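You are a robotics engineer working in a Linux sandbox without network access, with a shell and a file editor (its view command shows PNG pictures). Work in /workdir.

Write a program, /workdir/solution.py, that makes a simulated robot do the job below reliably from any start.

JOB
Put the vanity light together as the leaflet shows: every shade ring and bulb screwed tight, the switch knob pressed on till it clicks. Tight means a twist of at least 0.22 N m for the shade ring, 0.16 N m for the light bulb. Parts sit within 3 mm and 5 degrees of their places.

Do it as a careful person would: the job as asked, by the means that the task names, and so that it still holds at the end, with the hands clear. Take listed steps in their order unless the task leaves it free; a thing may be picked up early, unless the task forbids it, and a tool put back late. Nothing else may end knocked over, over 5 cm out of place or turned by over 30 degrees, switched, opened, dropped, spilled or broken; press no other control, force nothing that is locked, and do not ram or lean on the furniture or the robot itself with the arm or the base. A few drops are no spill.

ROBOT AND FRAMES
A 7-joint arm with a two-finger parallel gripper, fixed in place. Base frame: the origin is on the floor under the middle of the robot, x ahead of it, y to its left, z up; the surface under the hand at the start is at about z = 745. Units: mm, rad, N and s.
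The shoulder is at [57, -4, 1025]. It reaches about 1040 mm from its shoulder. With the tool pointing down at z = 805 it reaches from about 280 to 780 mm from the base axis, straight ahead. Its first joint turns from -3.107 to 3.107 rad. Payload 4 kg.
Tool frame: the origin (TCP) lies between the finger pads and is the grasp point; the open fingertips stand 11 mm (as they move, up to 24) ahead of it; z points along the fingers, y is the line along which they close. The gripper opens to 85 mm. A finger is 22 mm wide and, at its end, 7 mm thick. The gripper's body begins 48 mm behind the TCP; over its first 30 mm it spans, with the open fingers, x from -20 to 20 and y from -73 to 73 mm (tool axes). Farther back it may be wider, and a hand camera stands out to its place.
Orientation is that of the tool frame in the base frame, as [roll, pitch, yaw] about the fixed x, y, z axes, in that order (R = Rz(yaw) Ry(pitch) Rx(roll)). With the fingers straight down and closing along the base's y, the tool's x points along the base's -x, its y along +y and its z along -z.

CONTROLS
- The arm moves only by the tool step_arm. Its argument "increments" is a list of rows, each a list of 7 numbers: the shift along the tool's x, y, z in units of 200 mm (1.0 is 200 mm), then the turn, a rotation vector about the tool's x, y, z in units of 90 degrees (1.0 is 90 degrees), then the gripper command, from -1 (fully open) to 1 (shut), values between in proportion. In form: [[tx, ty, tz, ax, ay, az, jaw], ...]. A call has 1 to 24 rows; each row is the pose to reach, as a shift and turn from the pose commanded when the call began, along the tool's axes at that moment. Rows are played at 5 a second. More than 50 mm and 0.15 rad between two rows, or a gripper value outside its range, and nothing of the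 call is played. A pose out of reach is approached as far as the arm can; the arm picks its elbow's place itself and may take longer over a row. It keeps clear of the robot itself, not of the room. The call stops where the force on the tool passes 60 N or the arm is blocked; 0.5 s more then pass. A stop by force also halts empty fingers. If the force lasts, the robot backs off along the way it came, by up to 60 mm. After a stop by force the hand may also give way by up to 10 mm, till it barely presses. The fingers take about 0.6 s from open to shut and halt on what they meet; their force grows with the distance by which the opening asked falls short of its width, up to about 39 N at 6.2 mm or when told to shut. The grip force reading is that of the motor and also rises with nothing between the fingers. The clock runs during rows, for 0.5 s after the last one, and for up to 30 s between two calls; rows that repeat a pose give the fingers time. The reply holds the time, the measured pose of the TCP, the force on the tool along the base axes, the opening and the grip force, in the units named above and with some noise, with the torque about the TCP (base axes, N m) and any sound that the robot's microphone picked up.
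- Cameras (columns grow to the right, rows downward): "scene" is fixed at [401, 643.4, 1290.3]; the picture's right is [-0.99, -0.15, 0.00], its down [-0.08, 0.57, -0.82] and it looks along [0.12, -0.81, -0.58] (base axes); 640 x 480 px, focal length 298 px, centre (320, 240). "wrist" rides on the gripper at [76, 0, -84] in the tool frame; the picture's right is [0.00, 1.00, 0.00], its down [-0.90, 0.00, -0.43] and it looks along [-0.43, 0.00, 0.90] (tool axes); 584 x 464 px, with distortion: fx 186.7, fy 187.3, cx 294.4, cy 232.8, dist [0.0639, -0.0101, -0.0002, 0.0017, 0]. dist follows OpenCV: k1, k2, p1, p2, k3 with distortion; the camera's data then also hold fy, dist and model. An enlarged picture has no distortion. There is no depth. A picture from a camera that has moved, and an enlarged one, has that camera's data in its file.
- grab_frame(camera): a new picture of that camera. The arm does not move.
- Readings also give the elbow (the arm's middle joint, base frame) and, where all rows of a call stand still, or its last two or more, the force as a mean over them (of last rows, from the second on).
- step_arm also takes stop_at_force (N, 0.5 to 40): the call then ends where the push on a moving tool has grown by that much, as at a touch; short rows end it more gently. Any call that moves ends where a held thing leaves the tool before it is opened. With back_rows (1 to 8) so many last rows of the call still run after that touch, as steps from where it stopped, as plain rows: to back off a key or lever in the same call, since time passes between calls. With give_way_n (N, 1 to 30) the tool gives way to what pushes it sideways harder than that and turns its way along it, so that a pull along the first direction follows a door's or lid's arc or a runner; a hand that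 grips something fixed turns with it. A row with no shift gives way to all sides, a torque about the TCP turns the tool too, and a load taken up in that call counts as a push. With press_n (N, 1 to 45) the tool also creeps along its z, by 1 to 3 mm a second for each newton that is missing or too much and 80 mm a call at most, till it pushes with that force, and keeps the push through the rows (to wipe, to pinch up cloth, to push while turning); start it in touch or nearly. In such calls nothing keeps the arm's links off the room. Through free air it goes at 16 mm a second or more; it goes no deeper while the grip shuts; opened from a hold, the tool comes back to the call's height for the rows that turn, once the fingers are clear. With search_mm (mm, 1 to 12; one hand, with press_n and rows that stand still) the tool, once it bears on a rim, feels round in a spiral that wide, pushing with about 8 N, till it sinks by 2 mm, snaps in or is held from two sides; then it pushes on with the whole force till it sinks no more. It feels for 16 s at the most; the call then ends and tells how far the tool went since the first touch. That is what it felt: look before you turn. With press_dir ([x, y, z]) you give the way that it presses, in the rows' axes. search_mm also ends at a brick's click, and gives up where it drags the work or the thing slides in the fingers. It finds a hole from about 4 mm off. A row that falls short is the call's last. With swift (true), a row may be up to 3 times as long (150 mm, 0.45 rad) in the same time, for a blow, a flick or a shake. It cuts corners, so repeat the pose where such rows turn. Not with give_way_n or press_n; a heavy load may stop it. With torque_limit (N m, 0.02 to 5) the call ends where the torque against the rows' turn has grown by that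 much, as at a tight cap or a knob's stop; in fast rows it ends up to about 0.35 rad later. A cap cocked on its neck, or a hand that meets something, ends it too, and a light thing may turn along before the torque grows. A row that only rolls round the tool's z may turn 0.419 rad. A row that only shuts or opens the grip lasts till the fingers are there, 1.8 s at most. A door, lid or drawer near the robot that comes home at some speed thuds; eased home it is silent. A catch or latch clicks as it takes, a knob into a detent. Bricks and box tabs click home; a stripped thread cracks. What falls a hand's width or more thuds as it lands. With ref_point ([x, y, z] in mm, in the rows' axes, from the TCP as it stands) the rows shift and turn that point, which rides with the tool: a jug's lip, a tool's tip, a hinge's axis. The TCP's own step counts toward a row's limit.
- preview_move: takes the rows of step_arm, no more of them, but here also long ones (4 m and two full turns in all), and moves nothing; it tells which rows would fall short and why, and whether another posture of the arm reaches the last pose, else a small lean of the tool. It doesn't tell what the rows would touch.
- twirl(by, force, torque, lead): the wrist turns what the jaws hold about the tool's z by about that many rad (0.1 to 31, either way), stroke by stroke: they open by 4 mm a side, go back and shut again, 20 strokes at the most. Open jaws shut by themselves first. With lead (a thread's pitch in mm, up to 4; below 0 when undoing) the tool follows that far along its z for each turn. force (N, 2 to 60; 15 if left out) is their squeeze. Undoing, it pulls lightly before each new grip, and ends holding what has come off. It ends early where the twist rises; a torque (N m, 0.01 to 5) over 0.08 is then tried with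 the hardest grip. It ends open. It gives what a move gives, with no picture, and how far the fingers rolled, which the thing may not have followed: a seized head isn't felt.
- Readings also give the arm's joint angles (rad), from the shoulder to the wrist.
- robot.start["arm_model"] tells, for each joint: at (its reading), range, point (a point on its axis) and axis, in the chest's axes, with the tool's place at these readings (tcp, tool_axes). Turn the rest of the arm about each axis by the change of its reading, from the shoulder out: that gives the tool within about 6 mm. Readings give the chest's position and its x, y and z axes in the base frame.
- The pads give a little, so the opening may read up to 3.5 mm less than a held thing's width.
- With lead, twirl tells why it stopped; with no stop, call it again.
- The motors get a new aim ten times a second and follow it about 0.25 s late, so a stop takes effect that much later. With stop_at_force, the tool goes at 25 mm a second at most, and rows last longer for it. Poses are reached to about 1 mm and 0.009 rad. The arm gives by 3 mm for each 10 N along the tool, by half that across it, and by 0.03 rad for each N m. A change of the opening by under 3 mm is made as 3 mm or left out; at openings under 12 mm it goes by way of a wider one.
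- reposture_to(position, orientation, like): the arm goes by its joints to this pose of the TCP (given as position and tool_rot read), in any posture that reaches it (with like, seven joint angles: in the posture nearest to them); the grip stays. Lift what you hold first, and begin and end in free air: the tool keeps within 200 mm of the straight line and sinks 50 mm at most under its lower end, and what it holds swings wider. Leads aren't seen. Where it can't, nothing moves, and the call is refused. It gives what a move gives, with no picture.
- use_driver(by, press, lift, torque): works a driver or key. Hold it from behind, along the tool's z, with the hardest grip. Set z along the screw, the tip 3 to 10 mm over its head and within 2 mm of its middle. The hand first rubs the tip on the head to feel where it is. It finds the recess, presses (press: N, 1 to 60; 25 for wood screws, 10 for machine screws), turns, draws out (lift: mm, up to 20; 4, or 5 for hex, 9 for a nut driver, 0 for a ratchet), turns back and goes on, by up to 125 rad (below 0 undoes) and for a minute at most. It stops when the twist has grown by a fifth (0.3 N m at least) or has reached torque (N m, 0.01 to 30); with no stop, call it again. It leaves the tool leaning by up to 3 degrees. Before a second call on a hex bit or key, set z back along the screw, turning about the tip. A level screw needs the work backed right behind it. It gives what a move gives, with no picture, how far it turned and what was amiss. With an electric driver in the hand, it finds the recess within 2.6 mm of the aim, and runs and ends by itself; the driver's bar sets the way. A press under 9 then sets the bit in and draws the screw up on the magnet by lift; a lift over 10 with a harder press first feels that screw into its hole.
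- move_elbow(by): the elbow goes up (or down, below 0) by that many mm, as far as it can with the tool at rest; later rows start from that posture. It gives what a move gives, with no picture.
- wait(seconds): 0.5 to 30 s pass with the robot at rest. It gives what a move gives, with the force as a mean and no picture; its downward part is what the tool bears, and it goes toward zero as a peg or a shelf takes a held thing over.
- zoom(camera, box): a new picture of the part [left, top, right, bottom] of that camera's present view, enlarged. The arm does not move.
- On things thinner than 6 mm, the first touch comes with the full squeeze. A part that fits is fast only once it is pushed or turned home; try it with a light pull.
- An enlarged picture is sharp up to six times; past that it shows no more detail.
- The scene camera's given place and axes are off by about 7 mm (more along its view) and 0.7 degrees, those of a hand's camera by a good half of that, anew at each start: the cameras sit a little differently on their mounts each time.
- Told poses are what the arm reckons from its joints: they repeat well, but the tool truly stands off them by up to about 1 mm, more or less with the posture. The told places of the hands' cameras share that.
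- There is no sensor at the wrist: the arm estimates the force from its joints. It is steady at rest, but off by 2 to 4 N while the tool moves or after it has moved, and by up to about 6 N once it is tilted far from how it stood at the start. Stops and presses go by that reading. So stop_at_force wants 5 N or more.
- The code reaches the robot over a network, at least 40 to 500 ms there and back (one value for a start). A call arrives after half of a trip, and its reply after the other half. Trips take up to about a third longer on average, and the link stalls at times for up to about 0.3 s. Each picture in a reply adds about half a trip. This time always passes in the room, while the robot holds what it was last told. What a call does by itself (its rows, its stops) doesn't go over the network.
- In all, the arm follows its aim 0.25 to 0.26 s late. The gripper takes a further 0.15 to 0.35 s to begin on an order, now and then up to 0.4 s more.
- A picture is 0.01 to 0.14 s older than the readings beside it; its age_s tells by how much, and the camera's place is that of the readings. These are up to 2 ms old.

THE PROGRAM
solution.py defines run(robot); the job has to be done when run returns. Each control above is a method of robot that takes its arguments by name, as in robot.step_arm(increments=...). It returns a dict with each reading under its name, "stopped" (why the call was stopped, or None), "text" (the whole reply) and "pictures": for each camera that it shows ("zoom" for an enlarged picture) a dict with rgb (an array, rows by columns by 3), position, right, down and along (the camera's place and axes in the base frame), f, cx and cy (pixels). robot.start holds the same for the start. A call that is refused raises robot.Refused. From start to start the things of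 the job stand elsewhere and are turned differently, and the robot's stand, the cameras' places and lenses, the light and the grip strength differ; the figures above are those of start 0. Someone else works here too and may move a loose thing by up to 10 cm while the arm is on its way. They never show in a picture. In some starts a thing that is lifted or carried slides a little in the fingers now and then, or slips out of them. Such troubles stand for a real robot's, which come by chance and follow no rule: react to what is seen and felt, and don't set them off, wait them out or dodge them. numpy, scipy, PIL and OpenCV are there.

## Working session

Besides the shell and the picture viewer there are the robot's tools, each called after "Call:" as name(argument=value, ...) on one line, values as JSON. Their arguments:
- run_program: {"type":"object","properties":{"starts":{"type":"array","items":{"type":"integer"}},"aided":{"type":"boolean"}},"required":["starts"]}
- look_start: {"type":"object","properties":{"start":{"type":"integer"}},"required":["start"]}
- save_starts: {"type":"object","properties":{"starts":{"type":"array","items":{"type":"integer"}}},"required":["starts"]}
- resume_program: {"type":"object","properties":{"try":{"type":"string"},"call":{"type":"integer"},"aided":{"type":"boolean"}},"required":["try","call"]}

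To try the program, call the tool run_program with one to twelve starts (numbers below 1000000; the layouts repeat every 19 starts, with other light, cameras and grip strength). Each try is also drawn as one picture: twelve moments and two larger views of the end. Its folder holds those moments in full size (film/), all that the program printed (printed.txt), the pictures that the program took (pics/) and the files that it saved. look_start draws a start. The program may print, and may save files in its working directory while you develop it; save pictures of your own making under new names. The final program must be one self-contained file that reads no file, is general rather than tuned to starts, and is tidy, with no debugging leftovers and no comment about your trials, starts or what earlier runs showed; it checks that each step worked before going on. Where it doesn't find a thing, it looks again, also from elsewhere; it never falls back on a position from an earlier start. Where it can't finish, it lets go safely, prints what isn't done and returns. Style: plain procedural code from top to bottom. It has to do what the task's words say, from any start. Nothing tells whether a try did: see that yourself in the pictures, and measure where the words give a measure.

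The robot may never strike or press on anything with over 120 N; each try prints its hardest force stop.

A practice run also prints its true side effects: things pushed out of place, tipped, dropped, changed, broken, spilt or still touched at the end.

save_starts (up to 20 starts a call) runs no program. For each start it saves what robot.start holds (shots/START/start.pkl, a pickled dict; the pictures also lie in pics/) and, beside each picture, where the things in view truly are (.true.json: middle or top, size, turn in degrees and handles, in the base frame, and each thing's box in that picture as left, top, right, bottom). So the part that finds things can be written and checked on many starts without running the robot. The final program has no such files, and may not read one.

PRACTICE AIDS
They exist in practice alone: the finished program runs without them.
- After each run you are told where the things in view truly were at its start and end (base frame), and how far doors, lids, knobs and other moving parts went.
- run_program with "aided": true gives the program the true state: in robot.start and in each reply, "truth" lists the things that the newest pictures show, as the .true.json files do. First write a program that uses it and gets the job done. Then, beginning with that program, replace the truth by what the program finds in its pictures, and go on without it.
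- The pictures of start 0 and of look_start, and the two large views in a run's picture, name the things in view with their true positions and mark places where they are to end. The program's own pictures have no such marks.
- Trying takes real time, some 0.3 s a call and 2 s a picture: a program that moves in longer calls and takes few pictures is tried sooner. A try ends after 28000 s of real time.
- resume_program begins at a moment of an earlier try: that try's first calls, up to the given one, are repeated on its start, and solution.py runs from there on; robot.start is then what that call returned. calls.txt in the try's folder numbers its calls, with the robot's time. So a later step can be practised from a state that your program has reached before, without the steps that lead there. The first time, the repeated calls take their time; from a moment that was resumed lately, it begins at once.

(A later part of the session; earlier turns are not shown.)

```bash
cd /workdir; ls; ls dev; cat dev/build.sh; wc -l dev/p?.py
```

```text
data
dev
pics
runs
shots
solution.py
start0
tmp_list.py
v
base.py
build.sh
dbg.py
e.npy
e1.py
e_.py
ed.py
g1.py
g2.py
g3.py
h.py
hand.py
kin.py
lg.sh
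mk_layouts.py
mosaic.py
old1
p0.py
p1.py
p2.py
p3.py
p4.py
p5.py
plan.py
rp.py
s2.py
s3.py
s4.py
s5.py
s6.py
s7.py
scen.py
scen2.py
sheet.py
show.py
sim.py
st.py
t1.py
t2.py
t3.py
t4.py
t5.py
t6.py
vis0.py
x1.py
x2.py
x3.py
x4.py
y1.py
y10.py
y11.py
y12.py
y13.py
y2.py
y3.py
y4.py
y5.py
y6.py
y7.py
y8.py
y9.py
zp.py
#!/bin/bash
cd /workdir/dev; cat p0.py p1.py p2.py p3.py p4.py p5.py dbg.py > ../solution.py; python3 -m pyflakes ../solution.py 2>/dev/null || python3 -c "import ast;ast.parse(open('../solution.py').read())"
  299 dev/p0.py
  130 dev/p1.py
  202 dev/p2.py
  266 dev/p3.py
  227 dev/p4.py
  633 dev/p5.py
 1757 total
```

```bash
cd /workdir; cat dev/p0.py dev/p1.py
```

```text
"""Put the vanity light together: knob, three shades, three shade rings, three bulbs.

Poses are 4 x 4 matrices in the base frame; lengths are in mm and angles in rad. A part's own z is
its axis, upward as it sits on the lamp. The bar's x runs along its sockets toward the switch stem.
"""
from functools import lru_cache
from itertools import combinations, product
from types import SimpleNamespace

import cv2
import numpy as np
from numpy import pi, radians
from numpy.linalg import inv, norm
from scipy.optimize import least_squares
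from scipy.spatial import ConvexHull, KDTree
from scipy.spatial.transform import Rotation

# The robot.
TABLE_GUESS = 745.0
UPPER_ARM, FOREARM, HAND_LENGTH = 420.8, 314.4, 309.6
CAMERA_PLACE = (76.9, 0.0, -84.5)
CAMERA_AXES = np.array([[0, -0.9028, -0.4301], [1, 0, 0], [0, -0.4301, 0.9028]])
OPEN = 85.0
DOWN = np.diag([1.0, -1.0, -1.0, 1.0])

# The lamp. Heights are over the table.
SOCKET_SPACING, SOCKET_TOP, FLANGE_TOP, PLATE_TOP = 160.0, 72.0, 34.0, 22.0
STEM_ALONG, STEM_TOP = 252.1, 40.0
GLOBE, HOLDER_TOP, HOLDER_DEPTH = 23.5, 22.0, 18.0

# Half sections (radius, height) of the round things, from the top over the outside to the bottom.
PROFILES = {
    'socket': [(15.17, 0), (19, 0), (19, -30)],
    'mouth': [(15.17, 0), (19, 0), (19, -3)],
    'stem': [(2, 0), (3, -1), (3, -13), (8.85, -13), (8.85, -17)],
    'knob': [(0, 11), (5, 10.8), (9.7, 9.8), (11.9, 7.8), (11.65, -11), (3, -11)],
    'ring': [(19.85, 15), (23.2, 15), (23.2, -15), (19.85, -15)],
    'globe': [(GLOBE * np.sin(a), GLOBE * np.cos(a)) for a in np.linspace(0, 2.0, 13)],
}
PROFILES['bulb'] = PROFILES['globe'] + [(15, -25.5), (13.35, -34.8), (12.7, -37), (12.7, -53.3), (11.2, -56),
                                        (4.7, -59.4), (0, -59.4)]

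PROFILES['mounted ring'] = PROFILES['ring']
KNURL = {'knob': 4.5, 'ring': 4.0, 'mounted ring': 4.0}

# The parts, in the leaflet's order.
#   width, opening: the fingers' gap on the part, and round it
#   set_at, home: the height of its origin where it is set on the lamp, and where it is fast
#   rise, leeway: how far over set_at it is held before it goes on, and may stop yet count as on
#   push: the force that it may meet on its way on
#   pitch, torque, turn_at: its thread, the twist to tighten it with, the height over its origin to turn it at
PARTS = {
    'knob': SimpleNamespace(count=1, width=23.6, opening=36.0, set_at=39.4, home=38.0, rise=20.0, leeway=4.0, push=15.0),
    'shade': SimpleNamespace(count=3, width=2.9, opening=26.0, set_at=34.0, home=34.0, rise=48.0, leeway=15.0, push=8.0),
    'ring': SimpleNamespace(count=3, width=47.0, opening=58.0, set_at=61.0, home=52.0, rise=35.0, leeway=9.0, push=8.0,
                            pitch=3.0, torque=0.45, turn_at=22.0),
    'bulb': SimpleNamespace(count=3, width=46.4, opening=56.0, set_at=119.0, home=108.0, rise=21.0, leeway=3.5, push=8.0,
                            pitch=3.63, torque=0.38, turn_at=2.0),
}
THREAD_TURNS = 3

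job = SimpleNamespace()


# ---------------------------------------------------------------- poses

def frame(position=(0, 0, 0), axes=np.eye(3)):
    pose = np.eye(4)
    pose[:3, :3], pose[:3, 3] = axes, position
    return pose


def shift(x=0.0, y=0.0, z=0.0):
    return frame((x, y, z))


def turn(x=0.0, y=0.0, z=0.0):
    return frame(axes=cv2.Rodrigues(np.array([x, y, z], float))[0])


def placed(pose, points):
    return np.asarray(points, float) @ pose[:3, :3].T + pose[:3, 3]


def turned_about(pose, rotation):
    """The pose turned about its own origin, by a rotation given in base axes."""
    return frame(pose[:3, 3], rotation[:3, :3] @ pose[:3, :3])


def rotation_vector(pose):
    return Rotation.from_matrix(pose[:3, :3]).as_rotvec()


def heading(pose):
    return np.arctan2(pose[1, 0], pose[0, 0])


def tilt(pose):
    """Angle between the pose's z axis and the vertical, whichever way it points."""
    return np.arccos(min(1.0, abs(pose[2, 2])))


def angle_between(a, b):
    return np.arccos(np.clip((np.sum(a[:3, :3] * b[:3, :3]) - 1) / 2, -1, 1))


def distance(a, b):
    return norm(a[:3, 3] - b[:3, 3])


def apart(a, b):
    """Level distance between two poses."""
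    return norm(a[:2, 3] - b[:2, 3])


def wrapped(angle):
    return (angle + pi) % (2 * pi) - pi


def unit(vectors):
    return vectors / np.maximum(norm(vectors, axis=-1, keepdims=True), 1e-9)


def grid(reach_x, reach_y, step):
    """Level offsets that fill a rectangle."""
    xs, ys = (np.arange(-(reach // step), reach // step + 1) * step for reach in (reach_x, reach_y))
    return np.array([(x, y, 0.0) for x in xs for y in ys])


# ---------------------------------------------------------------- shapes

def circle(radius, height, spacing):
    """Points of a circle round the z axis, each with its direction (six columns)."""
    angles = np.linspace(0, 2 * pi, max(8, int(2 * pi * radius / spacing)), endpoint=False)
    c, s, zero = np.cos(angles), np.sin(angles), 0 * angles
    return np.column_stack([radius * c, radius * s, zero + height, -s, c, zero])


def line(start, end, spacing):
    start, end = np.array(start, float), np.array(end, float)
    count = max(1, round(norm(end - start) / spacing))
    points = start + np.outer((np.arange(count) + 0.5) / count, end - start)
    return np.column_stack([points, np.tile(unit(end - start), (count, 1))])


def polygon(corners, spacing):
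    return np.vstack([line(a, b, spacing) for a, b in zip(corners, np.roll(corners, -1, axis=0))])


def hexagon(apothem, height):
    """Corners of a hexagon, two of them on the x axis."""
    angles, radius = np.arange(6) * pi / 3, apothem / np.cos(pi / 6)
    return np.column_stack([radius * np.cos(angles), radius * np.sin(angles), np.full(6, height)])


def rectangle(half_x, half_y, height):
    return np.array([(-half_x, -half_y, height), (half_x, -half_y, height),
                     (half_x, half_y, height), (-half_x, half_y, height)], float)


LEAFLET_FACE = np.array([(0, -210, 0), (0, 210, 0), (135, 210, 265), (135, -210, 265)], float)


def seen_through(radius, height, other_height, eye, spacing):
    """The part of a bore's rim that shows from eye within its other rim."""
    rim = circle(radius, height, spacing)
    crossing = rim[:, :2] + (eye[:2] - rim[:, :2]) * (other_height - height) / (eye[2] - height)
    return rim[norm(crossing, axis=1) < radius]


def shade_edges(eye, spacing):
    """Both sides of the rods round a shade's rim, and its floor with the hole."""
    rods = polygon(hexagon(65.4, 59.3), 3 * spacing)
    beside = np.column_stack([1.9 * unit(np.cross(rods[:, 3:], eye - rods[:, :3])), 0 * rods[:, 3:]])
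    return np.vstack([rods + beside, rods - beside, polygon(hexagon(44, 2.4), 5 * spacing),
                      seen_through(20, 0, 2.4, eye, spacing), seen_through(20, 2.4, 0, eye, spacing)])


def round_edges(profile, eye, spacing):
    """Rims and silhouette of a round thing as seen from eye, given in the thing's own frame."""
    profile = np.array(profile, float)
    steps = unit(np.diff(profile, axis=0))
    normals = np.column_stack([-steps[:, 1], steps[:, 0]])
    off_axis, bearing = max(np.hypot(eye[0], eye[1]), 1e-6), np.arctan2(eye[1], eye[0])
    edges = []
    for index, (radius, height) in enumerate(profile):
        if radius == 0:
            continue
        rim = circle(radius, height, spacing)
        outward = rim[:, :2] @ eye[:2] / radius - radius
        beside = normals[max(0, index - 1):index + 1]
        facing = np.outer(outward, beside[:, 0]) + (eye[2] - height) * beside[:, 1] > 0
        if len(beside) == 1:
            edges.append(rim[facing[:, 0] & (abs(beside[0, 1]) > 0.5)])
        else:
            sharp = beside[0] @ beside[1] < 0.6
            edges.append(rim[facing.any(axis=1) if sharp else facing[:, 0] != facing[:, 1]])
    for top, bottom, normal in zip(profile, profile[1:], normals):
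        cosine = (top[0] + normal[1] * (top[1] - eye[2]) / max(normal[0], 1e-6)) / off_axis
        if abs(cosine) < 1:
            for angle in (bearing - np.arccos(cosine), bearing + np.arccos(cosine)):
                ends = [(r * np.cos(angle), r * np.sin(angle), z) for r, z in (top, bottom)]
                edges.append(line(*ends, spacing))
    return np.vstack(edges)


def thinned(edges, eye, spacing):
    """Of the edge points that eye sees in one spot, as on a rim seen edge on, only one."""
    across = unit(np.cross(eye, [0.6, 0.8, 0.0]))
    sights = unit(edges[:, :3] - eye) * norm(eye) / spacing
    cells = np.round(sights @ across) * 10000 + np.round(sights @ np.cross(unit(eye), across))
    return edges[np.unique(cells, return_index=True)[1]]


def outline(kind, pose, eye, spacing):
    """The edges of a thing that show from eye: points and directions in the thing's own frame."""
    eye = placed(inv(pose), eye)
    if kind == 'leaflet':
        return polygon(LEAFLET_FACE, 3 * spacing)
    if kind == 'holder':
        holes = [circle(14.2, HOLDER_TOP, 2 * spacing) + [x, 0, 0, 0, 0, 0] for x in (-75, 0, 75)]
        return np.vstack(holes + [polygon(rectangle(105, 30, HOLDER_TOP), 2 * spacing)])
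    if kind == 'shade':
        return shade_edges(eye, spacing)
    edges = round_edges(PROFILES[kind], eye, spacing)
    if kind == 'ring' and abs(eye[2]) > 16:
        near_end = np.copysign(15, eye[2])
        edges = np.vstack([edges, seen_through(19.85, -near_end, near_end, eye, spacing)])
    if kind == 'mouth':
        edges = np.vstack([edges, seen_through(13.6, -1.35, 0, eye, spacing)])
    if kind == 'bulb':
        collar = circle(13.35, -34.8, spacing)
        edges = np.vstack([edges, collar[collar[:, :2] @ eye[:2] > 13.35 ** 2]])
        sight = unit(eye - edges[:, :3])
        ahead = -(edges[:, :3] * sight).sum(axis=1)
        passing = norm(edges[:, :3] + sight * ahead[:, None], axis=1)
        edges = edges[(ahead < 0) | (passing > GLOBE - 0.5)]
    return thinned(edges, eye, 0.75 * spacing)


def off_plate(points):
    """How far points, given in the bar's frame, lie outside the edge of its plate."""
    return np.hypot(np.maximum(np.abs(points[..., 0]) - 222.5, 0), points[..., 1]) - 62


@lru_cache(maxsize=None)
def surface(kind):
    """Points all over a thing, in its own frame."""
    if kind == 'shade':
        loops = [polygon(hexagon(45 + z * 0.36, z), 6) for z in np.linspace(0, 60, 9)]
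        return np.vstack(loops + [polygon(hexagon(a, z), 4) for a, z in ((67.5, 60), (64, 60), (36, 2), (27, 2))])[:, :3]
    if kind == 'holder':
        return np.vstack([grid(105, 30, 5) + [0, 0, HOLDER_TOP], polygon(rectangle(105, 30, 10), 7)[:, :3]])
    if kind == 'leaflet':
        rows = [line((x - 6, -215, z), (x - 6, 215, z), 11) for x, z in np.linspace((0, 0), (135, 270), 28)]
        return np.vstack(rows + [polygon(rectangle(97, 210, 2) + [97, 0, 0], 11)])[:, :3]
    if kind == 'bar':
        plate = grid(285, 62, 7.75)
        plate = plate[off_plate(plate) < 1] + [0, 0, PLATE_TOP]
        socket = np.vstack([surface('socket') + [0, 0, SOCKET_TOP], circle(35, FLANGE_TOP, 6)[:, :3]])
        return np.vstack([plate, surface('stem') + [STEM_ALONG, 0, STEM_TOP]]
                         + [socket + [k * SOCKET_SPACING, 0, 0] for k in (-1, 0, 1)])
    profile = np.array(PROFILES[kind], float)
    section = np.vstack([np.linspace(a, b, int(norm(b - a) // 6) + 1, endpoint=False)
                         for a, b in zip(profile, profile[1:])] + [profile[-1]])
    return np.vstack([circle(radius, height, 5) for radius, height in section])[:, :3]


@lru_cache(maxsize=None)
def part_boxes(kind):
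    """A part as a stack of three boxes, in its own frame."""
    points = surface(kind)
    levels = np.linspace(points[:, 2].min(), points[:, 2].max(), 4)
    slabs = [points[(points[:, 2] > low - 4) & (points[:, 2] < high + 4)] for low, high in zip(levels, levels[1:])]
    return np.array([(slab.min(axis=0), slab.max(axis=0)) for slab in slabs])


@lru_cache(maxsize=None)
def hand_boxes(gap):
    """The hand as boxes in the tool frame: an array of (lowest corner, highest corner)."""
    half = gap / 2
    tip = fingertip(gap)
    finger = [((-11, half, tip - 7), (11, half + 7, tip)),
              ((-11, half, tip - 40), (11, half + 13, tip - 7)),
              ((-19.5, half * 0.5, tip - 54), (19.5, half + 31, tip - 40)),
              ((-19.5, 0, -84), (19.5, 62 + gap * 0.135, tip - 54))]
    other = [((low[0], -high[1], low[2]), (high[0], -low[1], high[2])) for low, high in finger]
    body = [((-38, -40, -190), (38, 40, -82)), ((-54, -17, -120), (-30, 17, -83)),
            ((30, -20, -135), (96, 20, -82)), ((35, -45, -165), (80, 45, -135)),
            ((-47, -47, -360), (47, 47, -190)), ((-20, -45, -84), (20, 45, -47))]
    return np.array(finger + other + body, float)


def fingertip(gap):
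    return np.sqrt(57 ** 2 - (gap / 2 - 6) ** 2) - 32.8


def corners(boxes):
    return boxes[:, np.array(list(product((0, 1), repeat=3))), [0, 1, 2]]


# ---------------------------------------------------------------- moving the arm

def note(reply):
    """Keep the readings of a reply."""
    job.tool = frame(reply['position'], Rotation.from_euler('xyz', reply['tool_rot']).as_matrix())
    job.gap, job.joints = reply['finger_gap'], reply['joint angles']
    job.clicked = job.clicked or 'snap' in str(reply.get('heard'))
    return reply


def rows_to(poses):
    steps = [inv(job.tool) @ pose for pose in poses]
    return [[*map(float, step[:3, 3] / 200), *map(float, rotation_vector(step) / (pi / 2)), 1 - 2 * job.opening / OPEN]
            for step in steps]


def in_steps(poses, stride, swing=0.12):
    """The poses on straight lines through these, after the first, at most a stride apart."""
    steps = []
    for start, end in zip(poses, poses[1:]):
        way, rotation = end[:3, 3] - start[:3, 3], rotation_vector(inv(start) @ end)
        count = int(max(norm(way) / stride, norm(rotation) / swing)) + 1
        steps += [shift(*way * k / count) @ start @ turn(*rotation * k / count) for k in range(1, count + 1)]
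    return steps


def play(poses, **options):
    """Go through these poses in one call, and see that what is held is still there."""
    reply = note(job.robot.step_arm(increments=rows_to(poses), **options))
    part = job.held
    if part is not None and 'left the tool' in str(reply['stopped']):
        note(job.robot.wait(seconds=1.5))
    if part is not None and job.gap < PARTS[part.kind].width / 2:
        job.held, part.pose, part.lost, part.fell = None, job.tool @ job.hold, True, True
        raise RuntimeError(f'the {part.kind} slipped out of the fingers')
    return reply


def follow(poses, stride=35.0):
    """Move through free air along these poses, and come to rest."""
    steps = in_steps([job.tool] + poses, stride) + poses[-1:] * 2
    for first in range(0, len(steps), 22):
        rows = steps[first:first + 22]
        stopped = play(rows)['stopped']
        if not stopped and (4 < distance(job.tool, rows[-1]) < 30 or 0.02 < angle_between(job.tool, rows[-1]) < 0.1):
            stopped = play(in_steps([job.tool, rows[-1]], stride) + rows[-1:])['stopped']
        if stopped or distance(job.tool, rows[-1]) > 8 or angle_between(job.tool, rows[-1]) > 0.03:
            raise RuntimeError(f'the arm did not get where it should ({stopped})')


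def feel_way(pose, force=8.0):
    """Move straight to the pose, but stop at a touch. Tells how far short the tool ended."""
    play(in_steps([job.tool, pose], max(2.0, distance(job.tool, pose) / 22)), stop_at_force=force)
    return distance(job.tool, pose)


def set_fingers(opening):
    job.opening = opening
    play([job.tool] * 4)


def can_follow(poses):
    try:
        return 'would fall short' not in job.robot.preview_move(increments=rows_to(poses))
    except job.robot.Refused:
        return False


def polar(pose):
    """A tool pose as azimuth and radius from the shoulder, height, lean (two values) and twist."""
    x, y = pose[:2, 3] - job.shoulder[:2]
    azimuth = np.arctan2(y, x)
    local = turn(z=-azimuth) @ pose @ DOWN
    lean = unit(np.array([-local[1, 2], local[0, 2]])) * np.arccos(np.clip(local[2, 2], -1, 1))
    return np.array([azimuth, np.hypot(x, y), pose[2, 3], *lean, heading(turn(*-lean) @ local)])


def from_polar(azimuth, radius, height, lean_x=0.0, lean_y=0.0, twist=0.0):
    return (shift(*job.shoulder[:2]) @ turn(z=azimuth) @ shift(radius, 0, height)
            @ turn(lean_x, lean_y) @ turn(z=twist) @ DOWN)


def wrist(pose):
    """The wrist's place as seen from the shoulder."""
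    return pose[:3, 3] - HAND_LENGTH * pose[:3, 2] - job.shoulder


def joint_angles(pose):
    """The seven joint angles for a pose within reach, with the elbow up and the wrist not flipped."""
    x, y, z = wrist(pose)
    span = min(norm((x, y, z)), UPPER_ARM + FOREARM - 0.1)
    base = np.arctan2(y, x)
    lift = np.arctan2(np.hypot(x, y), z) - np.arccos((UPPER_ARM ** 2 + span ** 2 - FOREARM ** 2) / (2 * UPPER_ARM * span))
    bend = np.arccos((span ** 2 - UPPER_ARM ** 2 - FOREARM ** 2) / (2 * UPPER_ARM * FOREARM))
    hand = turn(y=-lift - bend) @ turn(z=-base) @ pose
    swivel, flex = np.arctan2(hand[1, 2], hand[0, 2]), np.arccos(np.clip(hand[2, 2], -1, 1))
    roll = np.arctan2(hand[2, 1], hand[2, 0])
    if abs(swivel) > 2.2:
        swivel, flex, roll = wrapped(swivel + pi), -flex, wrapped(roll + pi)
    return np.array([base, lift, 0.0, bend, -swivel, flex, roll])


def within_reach(pose):
    """The pose, moved toward or away from the robot as far as the arm needs."""
    x, y, z = wrist(pose)
    level = np.hypot(x, y)
    allowed = np.clip(level, np.sqrt(max(275 ** 2 - z ** 2, 150 ** 2)), np.sqrt(max(726 ** 2 - z ** 2, 150 ** 2)))
    return shift(*np.array([x, y]) * (allowed / level - 1)) @ pose


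def pointing_down(point, twist=0.0):
    """The tool at the point, as nearly upright as the arm's reach allows."""
    azimuth, radius, height = polar(frame(point, DOWN[:3, :3]))[:3]
    poses = (from_polar(azimuth, radius, height, 0, -lean, twist) for lean in radians(np.arange(0, 60, 0.25)))
    return next(pose for pose in poses if norm(wrist(pose)) < 731)


def reposture(pose, halvings=2):
    """Go by the joints to a pose high in free air, and end with the elbow up. A way that is refused is split in two."""
    try:
        note(job.robot.reposture_to(position=pose[:3, 3].tolist(), like=joint_angles(pose).tolist(),
                                    orientation=Rotation.from_matrix(pose[:3, :3]).as_euler('xyz').tolist()))
    except job.robot.Refused:
        if halvings == 0:
            raise
        reposture(within_reach(from_polar(*(polar(job.tool) + polar(pose)) / 2)), halvings - 1)
        reposture(pose, halvings - 1)
    follow([pose])
```

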